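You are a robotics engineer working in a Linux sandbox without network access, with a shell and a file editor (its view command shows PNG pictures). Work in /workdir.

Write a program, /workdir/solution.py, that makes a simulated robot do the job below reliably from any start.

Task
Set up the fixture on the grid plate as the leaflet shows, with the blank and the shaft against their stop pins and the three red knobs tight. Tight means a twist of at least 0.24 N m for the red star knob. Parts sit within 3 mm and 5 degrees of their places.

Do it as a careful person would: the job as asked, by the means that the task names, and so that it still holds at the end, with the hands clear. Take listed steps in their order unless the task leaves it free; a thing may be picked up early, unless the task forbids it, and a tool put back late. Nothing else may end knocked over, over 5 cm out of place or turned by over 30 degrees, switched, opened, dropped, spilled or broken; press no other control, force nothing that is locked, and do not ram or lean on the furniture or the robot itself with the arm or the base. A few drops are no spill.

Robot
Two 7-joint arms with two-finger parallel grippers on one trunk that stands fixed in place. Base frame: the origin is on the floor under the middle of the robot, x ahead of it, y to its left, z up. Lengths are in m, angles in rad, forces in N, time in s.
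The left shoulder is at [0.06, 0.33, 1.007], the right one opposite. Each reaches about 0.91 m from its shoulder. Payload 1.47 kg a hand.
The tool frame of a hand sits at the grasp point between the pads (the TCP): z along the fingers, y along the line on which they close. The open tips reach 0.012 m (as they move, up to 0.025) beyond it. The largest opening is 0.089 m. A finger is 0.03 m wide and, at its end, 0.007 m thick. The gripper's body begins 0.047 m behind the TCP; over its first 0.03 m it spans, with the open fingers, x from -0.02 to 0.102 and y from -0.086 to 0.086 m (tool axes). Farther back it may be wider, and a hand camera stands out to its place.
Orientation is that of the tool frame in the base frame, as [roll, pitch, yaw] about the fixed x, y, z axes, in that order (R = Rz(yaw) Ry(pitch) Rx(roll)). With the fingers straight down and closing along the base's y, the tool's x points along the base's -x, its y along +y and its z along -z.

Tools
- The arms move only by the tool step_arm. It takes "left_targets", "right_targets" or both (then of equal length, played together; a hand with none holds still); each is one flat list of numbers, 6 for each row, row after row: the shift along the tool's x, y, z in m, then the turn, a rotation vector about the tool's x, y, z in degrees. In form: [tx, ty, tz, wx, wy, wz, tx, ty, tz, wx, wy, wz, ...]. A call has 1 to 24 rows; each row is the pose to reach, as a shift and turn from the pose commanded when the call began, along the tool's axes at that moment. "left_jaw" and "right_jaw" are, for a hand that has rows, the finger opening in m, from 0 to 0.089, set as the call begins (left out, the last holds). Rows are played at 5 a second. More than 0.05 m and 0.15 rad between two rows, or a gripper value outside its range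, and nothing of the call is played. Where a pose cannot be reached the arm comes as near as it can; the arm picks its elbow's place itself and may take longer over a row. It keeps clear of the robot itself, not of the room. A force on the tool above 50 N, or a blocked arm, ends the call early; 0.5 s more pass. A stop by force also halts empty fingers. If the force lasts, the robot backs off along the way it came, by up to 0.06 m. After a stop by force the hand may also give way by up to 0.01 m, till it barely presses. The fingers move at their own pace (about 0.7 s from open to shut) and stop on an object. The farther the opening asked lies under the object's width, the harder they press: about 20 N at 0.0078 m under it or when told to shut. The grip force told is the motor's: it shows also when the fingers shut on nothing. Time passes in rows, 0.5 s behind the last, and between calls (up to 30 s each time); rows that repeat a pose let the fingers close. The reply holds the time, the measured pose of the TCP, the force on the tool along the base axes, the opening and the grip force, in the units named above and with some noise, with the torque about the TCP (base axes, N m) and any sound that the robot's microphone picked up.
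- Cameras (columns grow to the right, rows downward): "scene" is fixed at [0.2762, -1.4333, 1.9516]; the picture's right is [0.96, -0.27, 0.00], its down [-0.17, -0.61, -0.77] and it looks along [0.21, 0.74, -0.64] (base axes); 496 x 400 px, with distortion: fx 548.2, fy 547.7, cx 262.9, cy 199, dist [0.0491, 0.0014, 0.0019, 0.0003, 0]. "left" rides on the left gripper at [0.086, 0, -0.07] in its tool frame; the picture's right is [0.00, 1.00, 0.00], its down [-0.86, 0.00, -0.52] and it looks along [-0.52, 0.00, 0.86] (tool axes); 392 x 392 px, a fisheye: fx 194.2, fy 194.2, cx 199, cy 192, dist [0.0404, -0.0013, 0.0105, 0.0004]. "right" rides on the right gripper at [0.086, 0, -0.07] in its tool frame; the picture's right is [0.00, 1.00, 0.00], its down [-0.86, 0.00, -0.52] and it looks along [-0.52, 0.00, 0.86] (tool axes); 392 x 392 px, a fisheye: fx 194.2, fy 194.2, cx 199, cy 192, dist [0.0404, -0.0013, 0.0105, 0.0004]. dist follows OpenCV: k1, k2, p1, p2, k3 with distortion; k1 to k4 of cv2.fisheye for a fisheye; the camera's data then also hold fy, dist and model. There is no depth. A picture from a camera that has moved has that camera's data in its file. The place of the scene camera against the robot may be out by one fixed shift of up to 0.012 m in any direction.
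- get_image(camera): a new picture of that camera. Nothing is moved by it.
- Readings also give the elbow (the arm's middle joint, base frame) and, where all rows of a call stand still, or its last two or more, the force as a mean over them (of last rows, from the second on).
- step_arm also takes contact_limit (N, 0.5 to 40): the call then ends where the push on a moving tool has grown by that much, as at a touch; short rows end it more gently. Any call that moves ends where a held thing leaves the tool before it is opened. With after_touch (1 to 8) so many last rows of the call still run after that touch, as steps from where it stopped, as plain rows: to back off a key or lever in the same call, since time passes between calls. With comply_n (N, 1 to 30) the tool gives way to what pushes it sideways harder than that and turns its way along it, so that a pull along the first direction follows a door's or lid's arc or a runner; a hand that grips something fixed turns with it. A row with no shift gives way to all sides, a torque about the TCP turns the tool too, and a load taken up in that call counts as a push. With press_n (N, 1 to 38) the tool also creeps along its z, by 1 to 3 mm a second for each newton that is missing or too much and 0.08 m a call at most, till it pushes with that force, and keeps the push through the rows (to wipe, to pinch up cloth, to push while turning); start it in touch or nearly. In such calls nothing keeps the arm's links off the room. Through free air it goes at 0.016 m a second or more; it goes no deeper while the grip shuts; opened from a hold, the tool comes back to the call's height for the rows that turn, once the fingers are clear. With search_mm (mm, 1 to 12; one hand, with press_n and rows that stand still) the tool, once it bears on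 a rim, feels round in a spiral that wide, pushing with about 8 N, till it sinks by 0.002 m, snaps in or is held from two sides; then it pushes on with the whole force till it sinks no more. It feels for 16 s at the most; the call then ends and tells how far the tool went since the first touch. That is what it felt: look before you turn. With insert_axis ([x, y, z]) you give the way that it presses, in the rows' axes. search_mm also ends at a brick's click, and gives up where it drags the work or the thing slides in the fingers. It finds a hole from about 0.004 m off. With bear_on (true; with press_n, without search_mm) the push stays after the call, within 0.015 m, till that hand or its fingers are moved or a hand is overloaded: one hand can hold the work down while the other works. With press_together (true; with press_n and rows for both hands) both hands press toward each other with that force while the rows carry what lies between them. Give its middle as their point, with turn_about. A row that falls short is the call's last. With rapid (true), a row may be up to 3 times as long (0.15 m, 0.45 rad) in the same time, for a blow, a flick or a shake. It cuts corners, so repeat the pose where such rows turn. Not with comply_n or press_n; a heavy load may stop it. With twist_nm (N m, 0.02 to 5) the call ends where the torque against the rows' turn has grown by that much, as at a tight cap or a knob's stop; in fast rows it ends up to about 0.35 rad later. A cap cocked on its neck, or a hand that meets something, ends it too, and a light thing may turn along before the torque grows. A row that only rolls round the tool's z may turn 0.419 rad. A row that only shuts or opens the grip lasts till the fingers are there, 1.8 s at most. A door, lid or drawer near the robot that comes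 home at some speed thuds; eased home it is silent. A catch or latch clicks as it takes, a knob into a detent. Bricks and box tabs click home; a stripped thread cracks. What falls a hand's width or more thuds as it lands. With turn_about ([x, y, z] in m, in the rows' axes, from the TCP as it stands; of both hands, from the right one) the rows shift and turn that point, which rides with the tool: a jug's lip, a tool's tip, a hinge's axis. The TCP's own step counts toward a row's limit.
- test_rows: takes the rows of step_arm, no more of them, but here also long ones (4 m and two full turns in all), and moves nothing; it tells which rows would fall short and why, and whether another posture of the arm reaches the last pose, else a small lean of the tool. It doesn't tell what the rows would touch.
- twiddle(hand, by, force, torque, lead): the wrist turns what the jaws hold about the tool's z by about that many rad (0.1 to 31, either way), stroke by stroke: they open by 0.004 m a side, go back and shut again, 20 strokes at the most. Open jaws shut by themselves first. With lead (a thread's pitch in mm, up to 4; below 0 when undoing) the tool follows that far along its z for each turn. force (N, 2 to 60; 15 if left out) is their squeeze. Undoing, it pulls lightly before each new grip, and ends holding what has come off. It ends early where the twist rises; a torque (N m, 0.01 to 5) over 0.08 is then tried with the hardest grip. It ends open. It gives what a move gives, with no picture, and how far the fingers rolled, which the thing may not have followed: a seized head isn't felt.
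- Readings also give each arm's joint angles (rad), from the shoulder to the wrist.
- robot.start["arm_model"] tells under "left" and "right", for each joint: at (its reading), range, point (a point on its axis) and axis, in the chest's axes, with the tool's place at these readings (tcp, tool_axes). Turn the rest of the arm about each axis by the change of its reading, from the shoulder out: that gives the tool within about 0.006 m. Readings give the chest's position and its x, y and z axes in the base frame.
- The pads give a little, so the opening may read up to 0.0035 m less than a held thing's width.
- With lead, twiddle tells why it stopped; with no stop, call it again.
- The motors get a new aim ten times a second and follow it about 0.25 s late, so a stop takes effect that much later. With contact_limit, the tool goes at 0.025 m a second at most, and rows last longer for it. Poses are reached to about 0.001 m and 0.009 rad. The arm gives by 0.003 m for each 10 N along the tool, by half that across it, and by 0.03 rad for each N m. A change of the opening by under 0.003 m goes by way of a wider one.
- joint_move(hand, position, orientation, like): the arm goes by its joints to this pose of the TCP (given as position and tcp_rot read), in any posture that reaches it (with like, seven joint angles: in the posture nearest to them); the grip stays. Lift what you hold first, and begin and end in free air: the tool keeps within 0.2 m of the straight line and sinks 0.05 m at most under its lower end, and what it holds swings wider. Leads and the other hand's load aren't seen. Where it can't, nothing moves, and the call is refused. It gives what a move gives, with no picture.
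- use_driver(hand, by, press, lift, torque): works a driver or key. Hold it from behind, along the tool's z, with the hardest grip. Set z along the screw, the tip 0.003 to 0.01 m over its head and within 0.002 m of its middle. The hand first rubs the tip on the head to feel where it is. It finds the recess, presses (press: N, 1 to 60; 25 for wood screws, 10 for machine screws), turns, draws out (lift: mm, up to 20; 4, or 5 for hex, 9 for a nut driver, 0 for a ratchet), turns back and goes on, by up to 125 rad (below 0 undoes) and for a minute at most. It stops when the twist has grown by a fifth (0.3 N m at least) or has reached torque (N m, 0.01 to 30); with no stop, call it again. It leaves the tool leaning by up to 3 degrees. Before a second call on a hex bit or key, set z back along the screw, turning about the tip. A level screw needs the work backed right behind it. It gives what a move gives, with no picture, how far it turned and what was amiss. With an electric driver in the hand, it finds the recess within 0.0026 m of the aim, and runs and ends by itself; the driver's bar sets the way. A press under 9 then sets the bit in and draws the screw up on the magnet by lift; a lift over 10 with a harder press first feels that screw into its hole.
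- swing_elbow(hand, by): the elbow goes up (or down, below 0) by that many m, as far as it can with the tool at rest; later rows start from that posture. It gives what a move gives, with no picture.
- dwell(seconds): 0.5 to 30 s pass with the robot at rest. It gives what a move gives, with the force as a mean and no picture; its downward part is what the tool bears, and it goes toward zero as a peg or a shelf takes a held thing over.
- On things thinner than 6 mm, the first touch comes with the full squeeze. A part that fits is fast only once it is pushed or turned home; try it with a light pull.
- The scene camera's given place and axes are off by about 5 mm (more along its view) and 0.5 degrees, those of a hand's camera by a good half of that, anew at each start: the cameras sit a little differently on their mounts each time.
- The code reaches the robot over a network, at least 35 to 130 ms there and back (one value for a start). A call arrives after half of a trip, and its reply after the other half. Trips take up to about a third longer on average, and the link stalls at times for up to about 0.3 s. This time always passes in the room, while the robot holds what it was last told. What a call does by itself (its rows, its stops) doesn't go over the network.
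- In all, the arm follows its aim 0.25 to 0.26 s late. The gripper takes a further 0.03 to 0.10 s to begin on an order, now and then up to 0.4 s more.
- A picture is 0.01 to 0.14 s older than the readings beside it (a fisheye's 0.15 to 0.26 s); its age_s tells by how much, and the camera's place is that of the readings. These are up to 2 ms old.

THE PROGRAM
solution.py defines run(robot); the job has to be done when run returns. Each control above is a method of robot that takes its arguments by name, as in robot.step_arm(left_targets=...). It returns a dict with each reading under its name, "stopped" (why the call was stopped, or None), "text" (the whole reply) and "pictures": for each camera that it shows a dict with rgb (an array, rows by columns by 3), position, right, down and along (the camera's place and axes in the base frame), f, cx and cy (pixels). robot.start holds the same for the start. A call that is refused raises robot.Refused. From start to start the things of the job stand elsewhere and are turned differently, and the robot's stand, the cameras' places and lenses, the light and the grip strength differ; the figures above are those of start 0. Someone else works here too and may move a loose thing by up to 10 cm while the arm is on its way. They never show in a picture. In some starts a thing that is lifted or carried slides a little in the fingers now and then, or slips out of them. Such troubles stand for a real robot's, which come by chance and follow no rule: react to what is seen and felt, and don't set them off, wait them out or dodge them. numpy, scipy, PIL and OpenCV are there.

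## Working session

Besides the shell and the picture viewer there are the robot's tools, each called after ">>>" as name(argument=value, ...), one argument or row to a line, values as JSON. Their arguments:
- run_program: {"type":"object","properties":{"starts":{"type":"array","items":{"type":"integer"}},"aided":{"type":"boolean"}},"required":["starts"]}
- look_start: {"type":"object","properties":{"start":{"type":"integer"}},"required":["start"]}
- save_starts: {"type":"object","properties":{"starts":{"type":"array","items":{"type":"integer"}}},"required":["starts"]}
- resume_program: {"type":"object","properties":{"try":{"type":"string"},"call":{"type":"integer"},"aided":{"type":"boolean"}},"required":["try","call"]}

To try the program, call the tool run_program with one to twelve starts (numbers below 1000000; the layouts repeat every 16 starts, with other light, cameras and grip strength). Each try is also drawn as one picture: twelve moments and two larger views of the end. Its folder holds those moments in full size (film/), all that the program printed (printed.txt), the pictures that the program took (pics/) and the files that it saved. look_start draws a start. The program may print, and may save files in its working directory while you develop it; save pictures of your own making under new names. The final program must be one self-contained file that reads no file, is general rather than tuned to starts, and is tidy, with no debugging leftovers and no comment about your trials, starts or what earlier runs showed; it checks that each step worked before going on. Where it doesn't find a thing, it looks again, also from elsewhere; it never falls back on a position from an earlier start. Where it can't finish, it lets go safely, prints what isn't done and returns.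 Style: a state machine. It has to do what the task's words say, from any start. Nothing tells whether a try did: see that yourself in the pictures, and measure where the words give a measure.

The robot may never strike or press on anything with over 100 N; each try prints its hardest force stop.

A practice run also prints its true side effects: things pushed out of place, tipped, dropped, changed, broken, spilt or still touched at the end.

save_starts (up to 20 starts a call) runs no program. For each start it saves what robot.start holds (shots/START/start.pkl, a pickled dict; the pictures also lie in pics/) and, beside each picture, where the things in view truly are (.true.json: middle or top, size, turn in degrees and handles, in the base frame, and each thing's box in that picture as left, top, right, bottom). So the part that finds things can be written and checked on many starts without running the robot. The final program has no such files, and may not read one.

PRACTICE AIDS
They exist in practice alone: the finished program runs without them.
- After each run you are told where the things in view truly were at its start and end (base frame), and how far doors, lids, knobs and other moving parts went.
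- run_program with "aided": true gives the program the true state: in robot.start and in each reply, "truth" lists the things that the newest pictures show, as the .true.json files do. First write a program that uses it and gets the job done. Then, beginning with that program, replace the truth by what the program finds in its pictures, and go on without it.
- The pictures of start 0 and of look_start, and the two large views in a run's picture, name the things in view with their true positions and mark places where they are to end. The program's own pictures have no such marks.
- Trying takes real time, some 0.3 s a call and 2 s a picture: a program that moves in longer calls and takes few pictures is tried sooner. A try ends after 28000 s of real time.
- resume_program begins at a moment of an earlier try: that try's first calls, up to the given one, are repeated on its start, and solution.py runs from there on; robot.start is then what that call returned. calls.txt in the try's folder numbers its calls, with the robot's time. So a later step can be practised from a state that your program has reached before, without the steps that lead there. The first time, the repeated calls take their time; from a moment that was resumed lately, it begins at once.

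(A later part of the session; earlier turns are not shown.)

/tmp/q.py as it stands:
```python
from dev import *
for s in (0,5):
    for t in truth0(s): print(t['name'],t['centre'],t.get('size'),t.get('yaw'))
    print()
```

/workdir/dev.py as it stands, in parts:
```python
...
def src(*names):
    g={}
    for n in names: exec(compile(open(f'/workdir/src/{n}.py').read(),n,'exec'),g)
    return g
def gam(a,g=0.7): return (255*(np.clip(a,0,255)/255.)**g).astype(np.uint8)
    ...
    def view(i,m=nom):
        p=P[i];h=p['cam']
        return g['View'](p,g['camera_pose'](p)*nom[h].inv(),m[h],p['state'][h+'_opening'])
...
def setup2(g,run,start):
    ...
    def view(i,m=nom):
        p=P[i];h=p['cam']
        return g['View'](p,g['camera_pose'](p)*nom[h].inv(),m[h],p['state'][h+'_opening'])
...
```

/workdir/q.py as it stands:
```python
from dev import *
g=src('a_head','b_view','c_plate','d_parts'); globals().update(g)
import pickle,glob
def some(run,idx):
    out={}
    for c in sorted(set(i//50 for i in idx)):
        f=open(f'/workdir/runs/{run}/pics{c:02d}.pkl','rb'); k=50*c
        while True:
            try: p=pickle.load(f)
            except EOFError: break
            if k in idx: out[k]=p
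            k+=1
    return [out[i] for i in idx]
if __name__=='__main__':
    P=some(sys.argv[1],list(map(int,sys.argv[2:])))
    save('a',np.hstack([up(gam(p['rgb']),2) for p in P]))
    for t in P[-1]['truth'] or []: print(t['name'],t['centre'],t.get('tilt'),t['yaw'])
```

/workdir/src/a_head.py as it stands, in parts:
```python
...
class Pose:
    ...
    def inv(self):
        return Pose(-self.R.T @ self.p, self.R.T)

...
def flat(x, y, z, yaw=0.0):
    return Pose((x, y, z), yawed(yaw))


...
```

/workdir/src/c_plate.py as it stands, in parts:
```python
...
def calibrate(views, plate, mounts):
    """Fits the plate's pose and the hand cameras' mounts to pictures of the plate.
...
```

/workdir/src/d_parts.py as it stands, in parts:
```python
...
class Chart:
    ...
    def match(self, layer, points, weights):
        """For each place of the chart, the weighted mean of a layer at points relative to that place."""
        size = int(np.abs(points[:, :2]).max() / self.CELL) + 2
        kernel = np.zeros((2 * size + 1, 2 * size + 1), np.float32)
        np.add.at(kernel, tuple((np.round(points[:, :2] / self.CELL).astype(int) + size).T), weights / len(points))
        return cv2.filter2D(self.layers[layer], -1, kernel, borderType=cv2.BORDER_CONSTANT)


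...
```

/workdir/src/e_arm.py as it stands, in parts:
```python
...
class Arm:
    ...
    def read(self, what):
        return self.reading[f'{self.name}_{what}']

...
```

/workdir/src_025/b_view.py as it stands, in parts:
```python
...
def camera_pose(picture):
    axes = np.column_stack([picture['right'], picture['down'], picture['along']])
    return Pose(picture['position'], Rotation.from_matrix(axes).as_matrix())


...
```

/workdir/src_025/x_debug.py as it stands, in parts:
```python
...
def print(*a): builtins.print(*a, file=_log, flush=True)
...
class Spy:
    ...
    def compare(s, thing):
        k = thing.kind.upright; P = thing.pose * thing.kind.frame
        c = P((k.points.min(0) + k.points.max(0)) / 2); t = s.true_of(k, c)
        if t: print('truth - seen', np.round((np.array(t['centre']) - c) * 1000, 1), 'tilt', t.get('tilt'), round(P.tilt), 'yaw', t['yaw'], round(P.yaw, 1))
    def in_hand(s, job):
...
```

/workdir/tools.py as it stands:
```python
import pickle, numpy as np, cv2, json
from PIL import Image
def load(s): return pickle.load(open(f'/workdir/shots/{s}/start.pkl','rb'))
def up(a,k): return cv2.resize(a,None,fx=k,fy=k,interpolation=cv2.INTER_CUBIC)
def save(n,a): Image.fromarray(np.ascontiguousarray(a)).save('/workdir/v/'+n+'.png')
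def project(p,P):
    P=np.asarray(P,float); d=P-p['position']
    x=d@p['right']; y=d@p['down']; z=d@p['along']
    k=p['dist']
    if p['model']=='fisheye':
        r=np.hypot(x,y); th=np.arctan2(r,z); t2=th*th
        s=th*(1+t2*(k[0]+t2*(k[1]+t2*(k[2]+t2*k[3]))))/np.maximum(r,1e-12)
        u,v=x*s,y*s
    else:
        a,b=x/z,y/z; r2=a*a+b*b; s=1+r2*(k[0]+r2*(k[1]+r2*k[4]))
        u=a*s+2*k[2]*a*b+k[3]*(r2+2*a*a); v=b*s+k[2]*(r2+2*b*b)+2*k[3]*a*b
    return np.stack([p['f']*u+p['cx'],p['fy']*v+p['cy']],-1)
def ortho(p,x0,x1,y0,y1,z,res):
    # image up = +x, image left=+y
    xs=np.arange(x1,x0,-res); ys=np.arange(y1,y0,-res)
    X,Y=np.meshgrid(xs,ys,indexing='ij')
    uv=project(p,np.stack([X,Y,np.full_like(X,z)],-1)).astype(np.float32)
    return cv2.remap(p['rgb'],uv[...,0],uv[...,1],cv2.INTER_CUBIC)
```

```bash
cd /workdir && F='^== \(choose\|appro\|pick\|carry\|insert\|release\|recover\|search\|plan\|set_down\|check\|lay_\|survey\)\|^close\|^found\|^maybe\|^in hand\|^refit\|^width\|^down\|^sits'; echo --- 3; grep -v '^  #' runs/026_start3/log.txt | sed -n '/DROP blank/,$p' | grep -v "$F" | sed 's/np.float64//g; s/Trouble with the.*: /!! /; s/truth - seen/T/' | cut -c1-130 | grep -v '^T ' | head -44; for s in 3 0; do echo --- pad $s; grep -v '^  #' runs/026_start$s/log.txt | sed -n '/DROP rest/,/== accept/p' | grep '^plan\|^FOUND\|^Trouble\|^DROP\|^truth' | sed 's/Trouble with the.*: /!! /; s/truth - seen/T/' | awk '/^FOUND/{f=$0; getline; print f, $0; next} !/^T/{print}' | cut -c1-130 | head -18; done
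```

```text
--- 3
DROP blank [ 0.7304 -0.0227  0.8466]
!! drop.
FOUND blank 1 [ 0.755  -0.0512  0.7903] 178 0 0.94
offset blank [ 33.6938 -56.0428 -12.    ] -1.9 0.0
plan 2.86 set_down right [-2. 25.  0.] [75. 25. -0.] 0.036 [ 0.755  -0.0512  0.7623] [ 0.5594 -0.0795  0.7403]
FOUND blank 1 [ 0.5591 -0.0776  0.7683] 76 0 0.92
offset blank [-162.2969  -82.1069  -34.    ] 75.8 0.0
plan 0.45 set_down right [76. 66.  0.] [ 90. -24.  -0.] 0.036 [ 0.5591 -0.0776  0.7403] [ 0.5594 -0.1075  0.7903]
FOUND blank 2 [ 0.5594 -0.0796  0.7903] 0 0 0.83
offset blank [-161.9897  -84.127   -34.    ] 0.4 0.0
plan 2.43 set_down left [ 0. 66.  0.] [-90. -24.   0.] 0.056 [ 0.5594 -0.0796  0.7403] [0.5593 0.0305 0.7583]
FOUND blank 0 [ 0.5593 -0.0195  0.7583] 90 0 0.93
offset blank [-162.0238  -24.0703  -34.    ] 89.9 0.0
plan 2.4 lay_blank right [90. 20. -0.] [ 0. 20.  0.] 0.056 [ 0.5593 -0.0195  0.7403] [0.7213 0.0048 0.7743]
blank [1.122  0.5392 1.5009]
blank [0.622  0.0392 0.2009]
offset blank [-0.3488  0.4645 -0.8841] 0.1 0.4
!! it does not sit in its place.
FOUND blank 0 [0.7207 0.0052 0.7923] 0 0 0.92
offset blank [-0.5208  0.487   0.    ] 0.2 0.0
plan 0.4 lay_blank left [ 0. 35.  0.] [ 0. 35.  0.] 0.056 [0.7207 0.0052 0.7743] [0.7213 0.0048 0.7743]
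blank [1.1082 0.3452 0.088 ]
blank [ 1.2082  0.3452 -0.012 ]
!! it does not sit in its place.
FOUND blank 0 [ 0.7188 -0.0099  0.7912] 6 1 0.91
offset blank [ -2.3505 -14.5059  -1.0944] 6.4 0.6
plan 0.58 lay_blank right [ 6. 20.  0.] [ 0. 20.  0.] 0.056 [ 0.7189 -0.0097  0.7732] [0.7213 0.0048 0.7743]
blank [-0.8198 -0.26    2.0025]
blank [-0.6198 -2.56    2.3025]
offset blank [-3.3131 -2.0026 -1.3012] 0.0 0.5
!! it does not sit in its place.
FOUND blank 0 [0.7177 0.0028 0.7923] 0 0 0.93
offset blank [-3.5603 -1.9969  0.    ] -0.1 0.0
plan 0.4 lay_blank left [-0. 35. -0.] [ 0. 35.  0.] 0.056 [0.7177 0.0028 0.7743] [0.7213 0.0048 0.7743]
blank [-1.562  -3.7554  0.9993]
blank [-0.662  -1.8554  1.0993]
offset blank [-2.8565 -1.8375 -1.5175] 0.4 0.2
!! it does not sit in its place.
FOUND blank 0 [0.718  0.0028 0.7923] 0 0 0.9
offset blank [-3.2217 -1.9495  0.    ] 0.3 0.0
plan 0.4 lay_blank left [ 0. 35. -0.] [ 0. 35.  0.] 0.056 [0.718  0.0028 0.7743] [0.7213 0.0048 0.7743]
blank [ 1.7102 -1.1547  3.1862]
blank [ 1.4102 -1.7547  2.8862]
offset blank [ 2.2724 -1.297  -1.5193] -0.3 0.5
--- pad 3
DROP rest pad [0.7425 0.0257 0.8353]
!! drop.
FOUND rest pad 1 [0.746  0.0506 0.7742] -91 0 0.86 T [ 0.1  0.2 -0.3] tilt 88 90 yaw -172.0 0.0
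plan 0.91 set_down left [-1. 25.  0.] [15. 25.  0.] 0.0225 [0.746  0.0506 0.7623] [ 0.5593 -0.0195  0.7403]
!! the fingers did not close on it.
FOUND rest pad 1 [0.6905 0.009  0.7742] 127 0 0.84 T [-0.4  0.6 -0.3] tilt 98 90 yaw -107.0 0.0
plan 3.03 set_down right [37. 15.  0.] [-15.  15.   0.] 0.0105 [0.6905 0.009  0.7623] [ 0.5594 -0.0795  0.7403]
FOUND rest pad 1 [ 0.5575 -0.0777  0.7522] 73 0 0.89 T [ 0.5 -0.7 -0.3] tilt 90 90 yaw 163.0 0.0
plan 0.2 set_down right [73. 66.  0.] [  0. -24.   0.] 0.024 [ 0.5575 -0.0777  0.7403] [ 0.5474 -0.0795  0.7583]
FOUND rest pad 0 [ 0.559  -0.0786  0.76  ] 0 14 0.87 T [-0.5 -1.2 -1.4] tilt 0 14 yaw 11.0 -0.1
plan 0.24 set_down right [31. 14. -1.] [30. -0.  0.] 0.024 [ 0.5603 -0.0779  0.7542] [ 0.5594 -0.0795  0.7523]
FOUND rest pad 1 [ 0.5742 -0.0638  0.7522] -155 0 0.89 T [ 0.9 -0.3 -0.3] tilt 90 90 yaw -65.0 0.0
plan 1.12 set_down left [-65.  35.   0.] [15. 35.  0.] 0.0225 [ 0.5742 -0.0638  0.7403] [ 0.5593 -0.0195  0.7403]
FOUND rest pad 1 [ 0.5599 -0.0204  0.7522] -75 0 0.86 T [ 0.4 -0.1 -0.3] tilt 90 90 yaw 15.0 0.0
plan 0.57 set_down left [-75.  66.   0.] [-120.  -24.    0.] 0.024 [ 0.5599 -0.0204  0.7403] [ 0.5653 -0.0691  0.7583]
FOUND rest pad 0 [ 0.5585 -0.0794  0.7604] 0 10 0.85 T [-0.5 -1.2 -1.7] tilt 0 10 yaw 3.0 -0.2
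plan 0.24 set_down right [30. 10.  0.] [30. -0.  0.] 0.024 [ 0.5594 -0.0789  0.7545] [ 0.5594 -0.0795  0.7523]
FOUND rest pad 0 [ 0.5564 -0.0807  0.7605] 0 12 0.85 T [-0.7 -1.  -1.8] tilt 0 12 yaw 2.0 -0.1
--- pad 0
DROP rest pad [0.6759 0.1174 0.8165]
!! drop.
FOUND rest pad 2 [0.6731 0.0781 0.7446] 0 0 0.73 T [0.9 0.9 0.7] tilt 180 180 yaw 71.0 0.0
plan 2.72 set_down left [-100.   35.    0.] [-15.  35.   0.] 0.01 [0.6731 0.0781 0.7401] [ 0.56   -0.0801  0.7401]
FOUND rest pad 2 [ 0.5593 -0.0806  0.7446] 0 0 0.83 T [-0.3  0.6  0.7] tilt 180 180 yaw 156.0 0.0
plan 0.25 set_down right [-20.  66.  -0.] [  0. -24.   0.] 0.024 [ 0.5593 -0.0806  0.7401] [ 0.5555 -0.0801  0.752 ]
FOUND rest pad 1 [ 0.561  -0.0792  0.752 ] 0 0 0.91 T [ 0.3  1.2 -0.1] tilt 90 90 yaw 90.0 0.0
plan 0.45 set_down right [-0. -0.  0.] [ 0. -0.  0.] 0.024 [ 0.561  -0.0792  0.7401] [ 0.56   -0.0801  0.7401]
FOUND rest pad 1 [ 0.5596 -0.0812  0.752 ] 0 0 0.9 T [-0.3  1.2 -0.1] tilt 90 90 yaw 90.0 0.0
plan 0.55 set_down left [ 0. 66. -0.] [-120.  -24.    0.] 0.024 [ 0.5596 -0.0812  0.7401] [ 0.566  -0.0698  0.7581]
FOUND rest pad 0 [ 0.5602 -0.0806  0.7598] 1 10 0.91 T [-1.2 -0.  -1.1] tilt 0 10 yaw -110.0 0.8
plan 0.24 set_down left [-39.   4.  10.] [-45.  -0.   0.] 0.024 [ 0.5611 -0.08    0.7539] [ 0.56   -0.0801  0.7521]
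FOUND rest pad 0 [ 0.5569 -0.082   0.7594] 0 11 0.92 T [-1.1  0.3 -0.8] tilt 0 11 yaw -116.0 0.1
plan 0.24 set_down right [31. 11. -0.] [30. -0.  0.] 0.024 [ 0.558  -0.0814  0.7535] [ 0.56   -0.0801  0.7521]
FOUND rest pad 0 [ 0.5564 -0.0824  0.7598] 0 11 0.91 T [-1.5 -0.2 -1.2] tilt 0 11 yaw -117.0 0.3
plan 0.24 set_down right [31. 11. -0.] [30. -0.  0.] 0.024 [ 0.5574 -0.0818  0.7539] [ 0.56   -0.0801  0.7521]
FOUND rest pad 0 [ 0.5579 -0.0822  0.7601] 0 11 0.91 T [-1.  -0.4 -1.5] tilt 0 11 yaw -118.0 0.2
plan 0.24 set_down right [31. 11. -0.] [30. -0.  0.] 0.024 [ 0.5589 -0.0816  0.7542] [ 0.56   -0.0801  0.7521]
```

```bash
cd /workdir && sed -n '/DROP blank/,$p' runs/026_start3/log.txt | grep -n -A16 '== lay_blank' | sed 's/ q\[[^]]*\]//; s/ T\[[^]]*\]//; s/step //' | grep -v 'pic \|sits\|truth\|^--' | cut -c1-170 | sed -n '16,62p'; grep -n -A12 'DROP strap' /tmp/l9.txt | grep 'pic\|DROP' | head; grep -A40 'DROP strap' /tmp/l9.txt | grep '^maybe\|pic' | head -24 | tr '\n' ';'
```

```text
241-blank [1.122  0.5392 1.5009]
242-  #1375 2303.7 r n10 [0.7204, 0.0048, 0.8139] [0.4, 20.1, -0.5] F[0.6, -1.4, -4.5] o0.056 g28.4 {'contact_limit': 4} STOP 6: touch 
299:== lay_blank the blank at row 0, column 3
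300-  #1410 2357.7 l n3 [0.7143, 0.0018, 0.8088] [0.1, 35.1, -0.0] F[1.0, 2.3, 0.4] o0.056 g27.8   
301-  #1411 2359.4 l n6 [0.7132, 0.0038, 0.8087] [0.1, 35.1, -0.1] F[-0.5, -0.6, -0.3] o0.056 g27.8 {'contact_limit': 6}  
302-  #1412 2360.6 l n3 [0.7133, 0.0041, 0.8087] [0.1, 35.1, -0.1] F[-0.8, -1.8, -0.1] o0.056 g27.9 {'contact_limit': 6}  
303-  #1413 2361.9 l n4 [0.7131, 0.0049, 0.8088] [0.1, 35.1, -0.1] F[0.4, -2.4, 0.6] o0.056 g27.8 {'contact_limit': 6}  
304-  #1414 2363.1 l n3 [0.713, 0.0051, 0.8088] [0.1, 35.1, -0.2] F[0.9, -3.4, 0.3] o0.056 g27.7 {'contact_limit': 6}  
305-  #1415 2364.8 l n6 [0.7146, 0.0051, 0.8089] [-0.0, 35.1, -0.2] F[-1.5, -1.5, -1.1] o0.056 g28.2 {'contact_limit': 6}  
306-  #1416 2366.1 l n4 [0.7156, 0.0052, 0.809] [-0.0, 35.1, -0.2] F[-1.6, -4.0, 0.5] o0.056 g27.4 {'contact_limit': 6}  
307-  #1417 2367.3 l n3 [0.7162, 0.0052, 0.8089] [-0.0, 35.0, -0.2] F[-1.2, -3.0, -0.7] o0.056 g27.7 {'contact_limit': 6}  
308-  #1418 2368.4 l n3 [0.7165, 0.0051, 0.8089] [0.0, 35.0, -0.1] F[-4.0, -2.9, 1.2] o0.056 g28.0 {'contact_limit': 6}  
309-blank [1.1082 0.3452 0.088 ]
310-  #1419 2370.2 l n10 [0.7166, 0.0051, 0.8088] [-0.1, 35.0, -0.1] F[-4.8, -1.4, 0.8] o0.056 g28.1 {'contact_limit': 4} STOP 7: touch 
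311-blank [ 1.2082  0.3452 -0.012 ]
312-== release the blank at row 0, column 3
313-  #1420 2371.6 l n2 [0.7166, 0.0051, 0.8088] [-0.1, 35.1, -0.1] F[0.5, -0.5, 0.7] o0.0605 g0.0 {'left_jaw': 0.061}  
314-  #1421 2373.5 l n7 [0.7182, 0.0069, 0.858] [0.3, 35.1, -0.1] F[-0.8, -0.8, -0.7] o0.0605 g0.1   
315-== check the blank at row 0, column 3
385:== lay_blank the blank at row 0, column 3
386-  #1463 2438.9 r n3 [0.7165, 0.0012, 0.8872] [0.3, 20.3, 0.2] F[0.5, -0.5, -5.8] o0.0558 g28.2   
387-  #1464 2441.8 r n12 [0.7163, 0.0023, 0.8442] [0.0, 20.0, -0.1] F[0.1, -0.9, -5.8] o0.0558 g27.8 {'contact_limit': 5}  
388-  #1465 2443.0 r n3 [0.7178, 0.0018, 0.8448] [0.0, 20.0, -0.0] F[0.0, 0.7, -5.5] o0.0558 g28.0   
389-  #1466 2444.1 r n3 [0.7178, 0.0018, 0.8448] [0.0, 20.0, -0.0] F[0.2, 0.4, -4.7] o0.0558 g28.0   
390-  #1467 2445.3 r n3 [0.7166, 0.0013, 0.8449] [0.0, 20.0, -0.0] F[0.1, -0.9, -5.6] o0.0558 g27.2   
391-  #1468 2446.4 r n3 [0.7173, 0.0021, 0.8449] [0.0, 20.0, -0.1] F[1.1, 0.5, -5.1] o0.0558 g27.5   
392-  #1469 2449.1 r n11 [0.7179, 0.0021, 0.8154] [-0.1, 19.8, -0.1] F[0.1, -0.8, -5.3] o0.0558 g28.0 {'contact_limit': 4}  
393-  #1470 2450.9 r n6 [0.7172, 0.0041, 0.8155] [-0.1, 19.8, -0.1] F[-1.1, 0.6, -5.7] o0.0558 g27.7 {'contact_limit': 6}  
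394-  #1471 2452.6 r n4 [0.7171, 0.0029, 0.816] [0.3, 20.1, -0.9] F[1.4, -2.7, -5.2] o0.0558 g28.0 {'contact_limit': 6} STOP 4: touch 
395-  #1472 2454.1 r n6 [0.7184, 0.0045, 0.8165] [0.2, 19.9, -0.1] F[-0.3, -1.0, -5.0] o0.0558 g27.7 {'contact_limit': 6} STOP 5: touch 
396-blank [-0.8198 -0.26    2.0025]
397-  #1473 2455.6 r n10 [0.7186, 0.0022, 0.8168] [0.1, 19.9, -0.3] F[-0.1, 0.4, -3.5] o0.0558 g28.1 {'contact_limit': 4} STOP 5: touch 
398-blank [-0.6198 -2.56    2.3025]
399-== release the blank at row 0, column 3
400-  #1474 2456.5 r n2 [0.7187, 0.0023, 0.817] [0.1, 19.9, -0.3] F[-0.3, 0.0, 0.2] o0.0608 g0.1 {'right_jaw': 0.061}  
401-  #1475 2458.4 r n7 [0.7194, 0.0033, 0.8668] [0.1, 19.9, -0.3] F[-0.1, 0.5, -0.9] o0.0608 g0.1   
449:== lay_blank the blank at row 0, column 3
450-  #1503 2502.6 l n3 [0.7126, 0.0023, 0.8084] [0.1, 35.0, 0.0] F[-2.0, 1.7, 2.4] o0.056 g27.5   
451-  #1504 2504.5 l n7 [0.7133, 0.0046, 0.8085] [0.1, 35.0, -0.1] F[-0.3, -3.8, 2.4] o0.056 g28.1 {'contact_limit': 6}  
452-  #1505 2505.9 l n4 [0.7131, 0.0055, 0.8083] [0.1, 35.0, -0.1] F[-0.1, -2.6, 0.8] o0.056 g27.8 {'contact_limit': 6}  
453-  #1506 2507.2 l n4 [0.713, 0.0056, 0.8084] [0.1, 35.0, -0.3] F[1.3, -5.5, 0.6] o0.056 g27.9 {'contact_limit': 6}  
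454-  #1507 2508.5 l n4 [0.713, 0.0057, 0.8084] [0.1, 35.0, -0.4] F[-0.8, -5.6, 0.9] o0.056 g27.9 {'contact_limit': 6}  
455-  #1508 2510.7 l n8 [0.7155, 0.0058, 0.8085] [0.1, 34.9, -0.3] F[-2.2, -5.2, 0.6] o0.056 g28.2 {'contact_limit': 6}  
456-  #1509 2512.0 l n6 [0.7143, 0.001, 0.8093] [-0.3, 35.1, -0.4] F[0.6, -3.8, 1.0] o0.056 g28.1 {'contact_limit': 6} STOP 4: touch 
457-blank [-1.562  -3.7554  0.9993]
458-  #1510 2513.1 l n10 [0.7152, 0.0029, 0.8094] [-0.1, 35.1, -0.2] F[0.0, -0.6, 1.6] o0.056 g27.7 {'contact_limit': 4} STOP 3: touch 
459-blank [-0.662  -1.8554  1.0993]
1857:DROP strap clamp [ 0.7113 -0.1749  0.8452]
1864-  #1165 pic 244 right
1866-  #1167 pic 245 right
1868-  #1169 pic 246 right
  #1165 pic 244 right;  #1167 pic 245 right;  #1169 pic 246 right;  #1171 pic 247 right;maybe [ 0.8433 -0.0643  0.7511] 0.48 [0.39 0.99 0.  ];  #1173 pic 248 right;  #1175 pic 249 right;  #1177 pic 250 right;  #1179 pic 251 right;maybe [ 0.7887 -0.2314  0.7519] 0.59 [0.45 1.   0.  ];  #1181 pic 252 right;  #1183 pic 253 right;  #1185 pic 254 right;  #1187 pic 255 right;maybe [ 0.6436 -0.2314  0.7519] 0.57 [0.43 1.   0.  ];  #1189 pic 256 right;  #1191 pic 257 right;  #1193 pic 258 right;
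```

```bash
cd /workdir && python3 - <<'EOF'
from q import *
P=some('026_start9',[244,245,246,247,252,253,254,255])
for t in P[1]['truth']:
    if 'strap' in t['name']: print(t['centre'],t.get('tilt'),t['yaw'])
save('a',np.vstack([np.hstack([gam(p['rgb']) for p in P[k:k+4]]) for k in (0,4)]))
EOF
grep -A60 'DROP strap' /tmp/l9.txt | grep -B1 'pic 2[45]' | grep step | cut -c1-70 | head -12; ls -la runs/026_start9 | wc -l; du -sh runs/026_start9
```

```text
[0.781, 0.01, 0.816] 0 -1.0
[0.634, -0.289, 0.746] 0 -92.0
  #1164 1964.3 step r n15 [0.6948, -0.231, 0.8745] [16.2, 11.9, -0.1] 
  #1166 1966.3 step r n7 [0.6043, -0.1733, 0.8716] [16.2, 11.9, -0.1] 
  #1168 1968.3 step r n7 [0.6503, -0.0746, 0.8734] [16.2, 11.9, -0.1] 
  #1170 1970.3 step r n7 [0.7202, -0.1405, 0.8741] [16.2, 12.2, 0.2] F
  #1172 1981.7 step r n11 [0.6371, -0.3826, 0.8755] [2.6, 12.3, -0.0] 
  #1174 1983.8 step r n7 [0.5659, -0.305, 0.8722] [2.5, 11.6, -0.1] F[
  #1176 1985.8 step r n7 [0.6311, -0.2248, 0.8738] [3.0, 12.2, 0.1] F[
  #1178 1987.8 step r n7 [0.6852, -0.298, 0.8717] [2.5, 12.1, 0.1] F[-
  #1180 1997.1 step r n8 [0.75, -0.3184, 0.8757] [7.6, 29.7, 0.1] F[0.
  #1182 1999.1 step r n7 [0.6702, -0.2463, 0.8746] [7.7, 30.1, -0.2] F
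  #1184 2001.1 step r n7 [0.7286, -0.1588, 0.8752] [7.7, 30.1, -0.2] F
  #1186 2003.2 step r n7 [0.7889, -0.2316, 0.8745] [7.8, 30.0, 0.5] F[
299
8.9G	runs/026_start9
```

View /workdir/v/a.png

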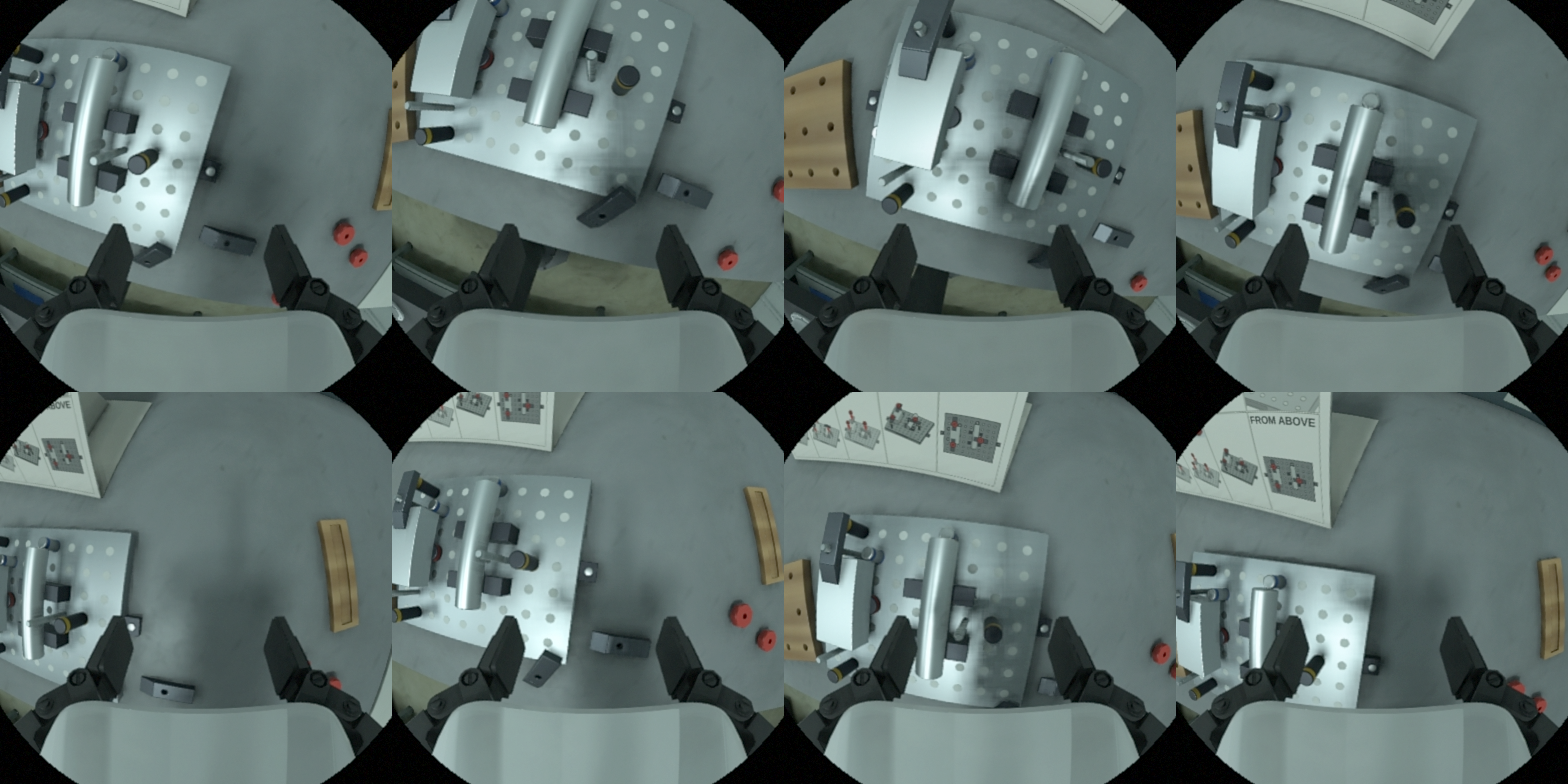

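```bash
cd /workdir && rm -rf runs/026_start9/pics runs/026_start9/pics[1-9]*.pkl runs/026_start9/pics0[89].pkl; cp /tmp/l9.txt runs/026_start9/log.txt; cat > t32.py <<'EOF'
# builds cases.pkl: every group of 4 search pictures of run 026 that shows the lost part, with calibrated mounts
from dev import *
import re,glob,os,builtins
g=src('a_head','b_view','c_plate','d_parts','e_arm','f_plan','g_job'); globals().update(g)
out=[]
for s in map(int,sys.argv[2:]):
    run=f'026_start{s}'; P,nom,view=setup2(g,run,s)
    V={h:[view(i) for i,p in enumerate(P) if p['tag'].startswith('find_plate') and p['cam']==h][-4:] for h in ('right','left')}
    plate,mounts,mis=calibrate(V,flat(.72,-.08,.762),nom)
    L=open(f'runs/{run}/log.txt').read().split('\n'); grp=[]; state=''; done=[]; step=None; last=None; rack=cr=None
    for l in L:
        m=re.match(r'== (\w+) (.*)',l)
        if m:
            state,step=m.groups()
            if state=='accept': done=done+[step]
            if state=='search': grp=[]; count=0
        m=re.match(r'\s+#\d+ pic (\d+)',l)
        if m and state=='search':
            grp.append(int(m.group(1)))
            if len(grp)==4:
                if grp[-1]<len(P) and count<2: out.append(dict(run=run,idx=grp,step=step,done=done,count=count,plate=(plate.p,plate.R),
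                    pics=[({k:v for k,v in P[i].items() if k!='state'},(lambda T:(T.p,T.R))(camera_pose(P[i])*nom[P[i]['cam']].inv()),(mounts[P[i]['cam']].p,mounts[P[i]['cam']].R),P[i]['state'][P[i]['cam']+'_opening']) for i in grp]))
                grp=[]; count+=1
    builtins.print(run,len(out),flush=True)
pickle.dump(out,open(sys.argv[1],'wb'))
EOF
(python3 t32.py /tmp/casesA.pkl 0 1 2 3 4 & python3 t32.py /tmp/casesB.pkl 5 6 7 8 9; wait)
```

```text
026_start0 39
026_start5 33
026_start1 83
026_start6 80
026_start2 107
026_start7 112
026_start3 151
026_start8 145
026_start9 176
026_start4 182
```

```bash
cd /workdir && wc -l src/*.py solution.py && cat ed.py
```

```text
    92 src/a_head.py
   145 src/b_view.py
    75 src/c_plate.py
   433 src/d_parts.py
   164 src/e_arm.py
   322 src/f_plan.py
   775 src/g_job.py
    45 src/x_debug.py
  1969 solution.py
  4020 total
def sub(f,a,b):
    f='/workdir/src/'+f+'.py'; t=open(f).read(); assert t.count(a)==1,(f,t.count(a),a); open(f,'w').write(t.replace(a,b))
def between(f,a,b,new):
    """replace from a up to (not including) b"""
    f='/workdir/src/'+f+'.py'; t=open(f).read(); assert t.count(a)==1,(f,t.count(a),a); i=t.index(a); j=t.index(b,i+1); open(f,'w').write(t[:i]+new+t[j:])
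```

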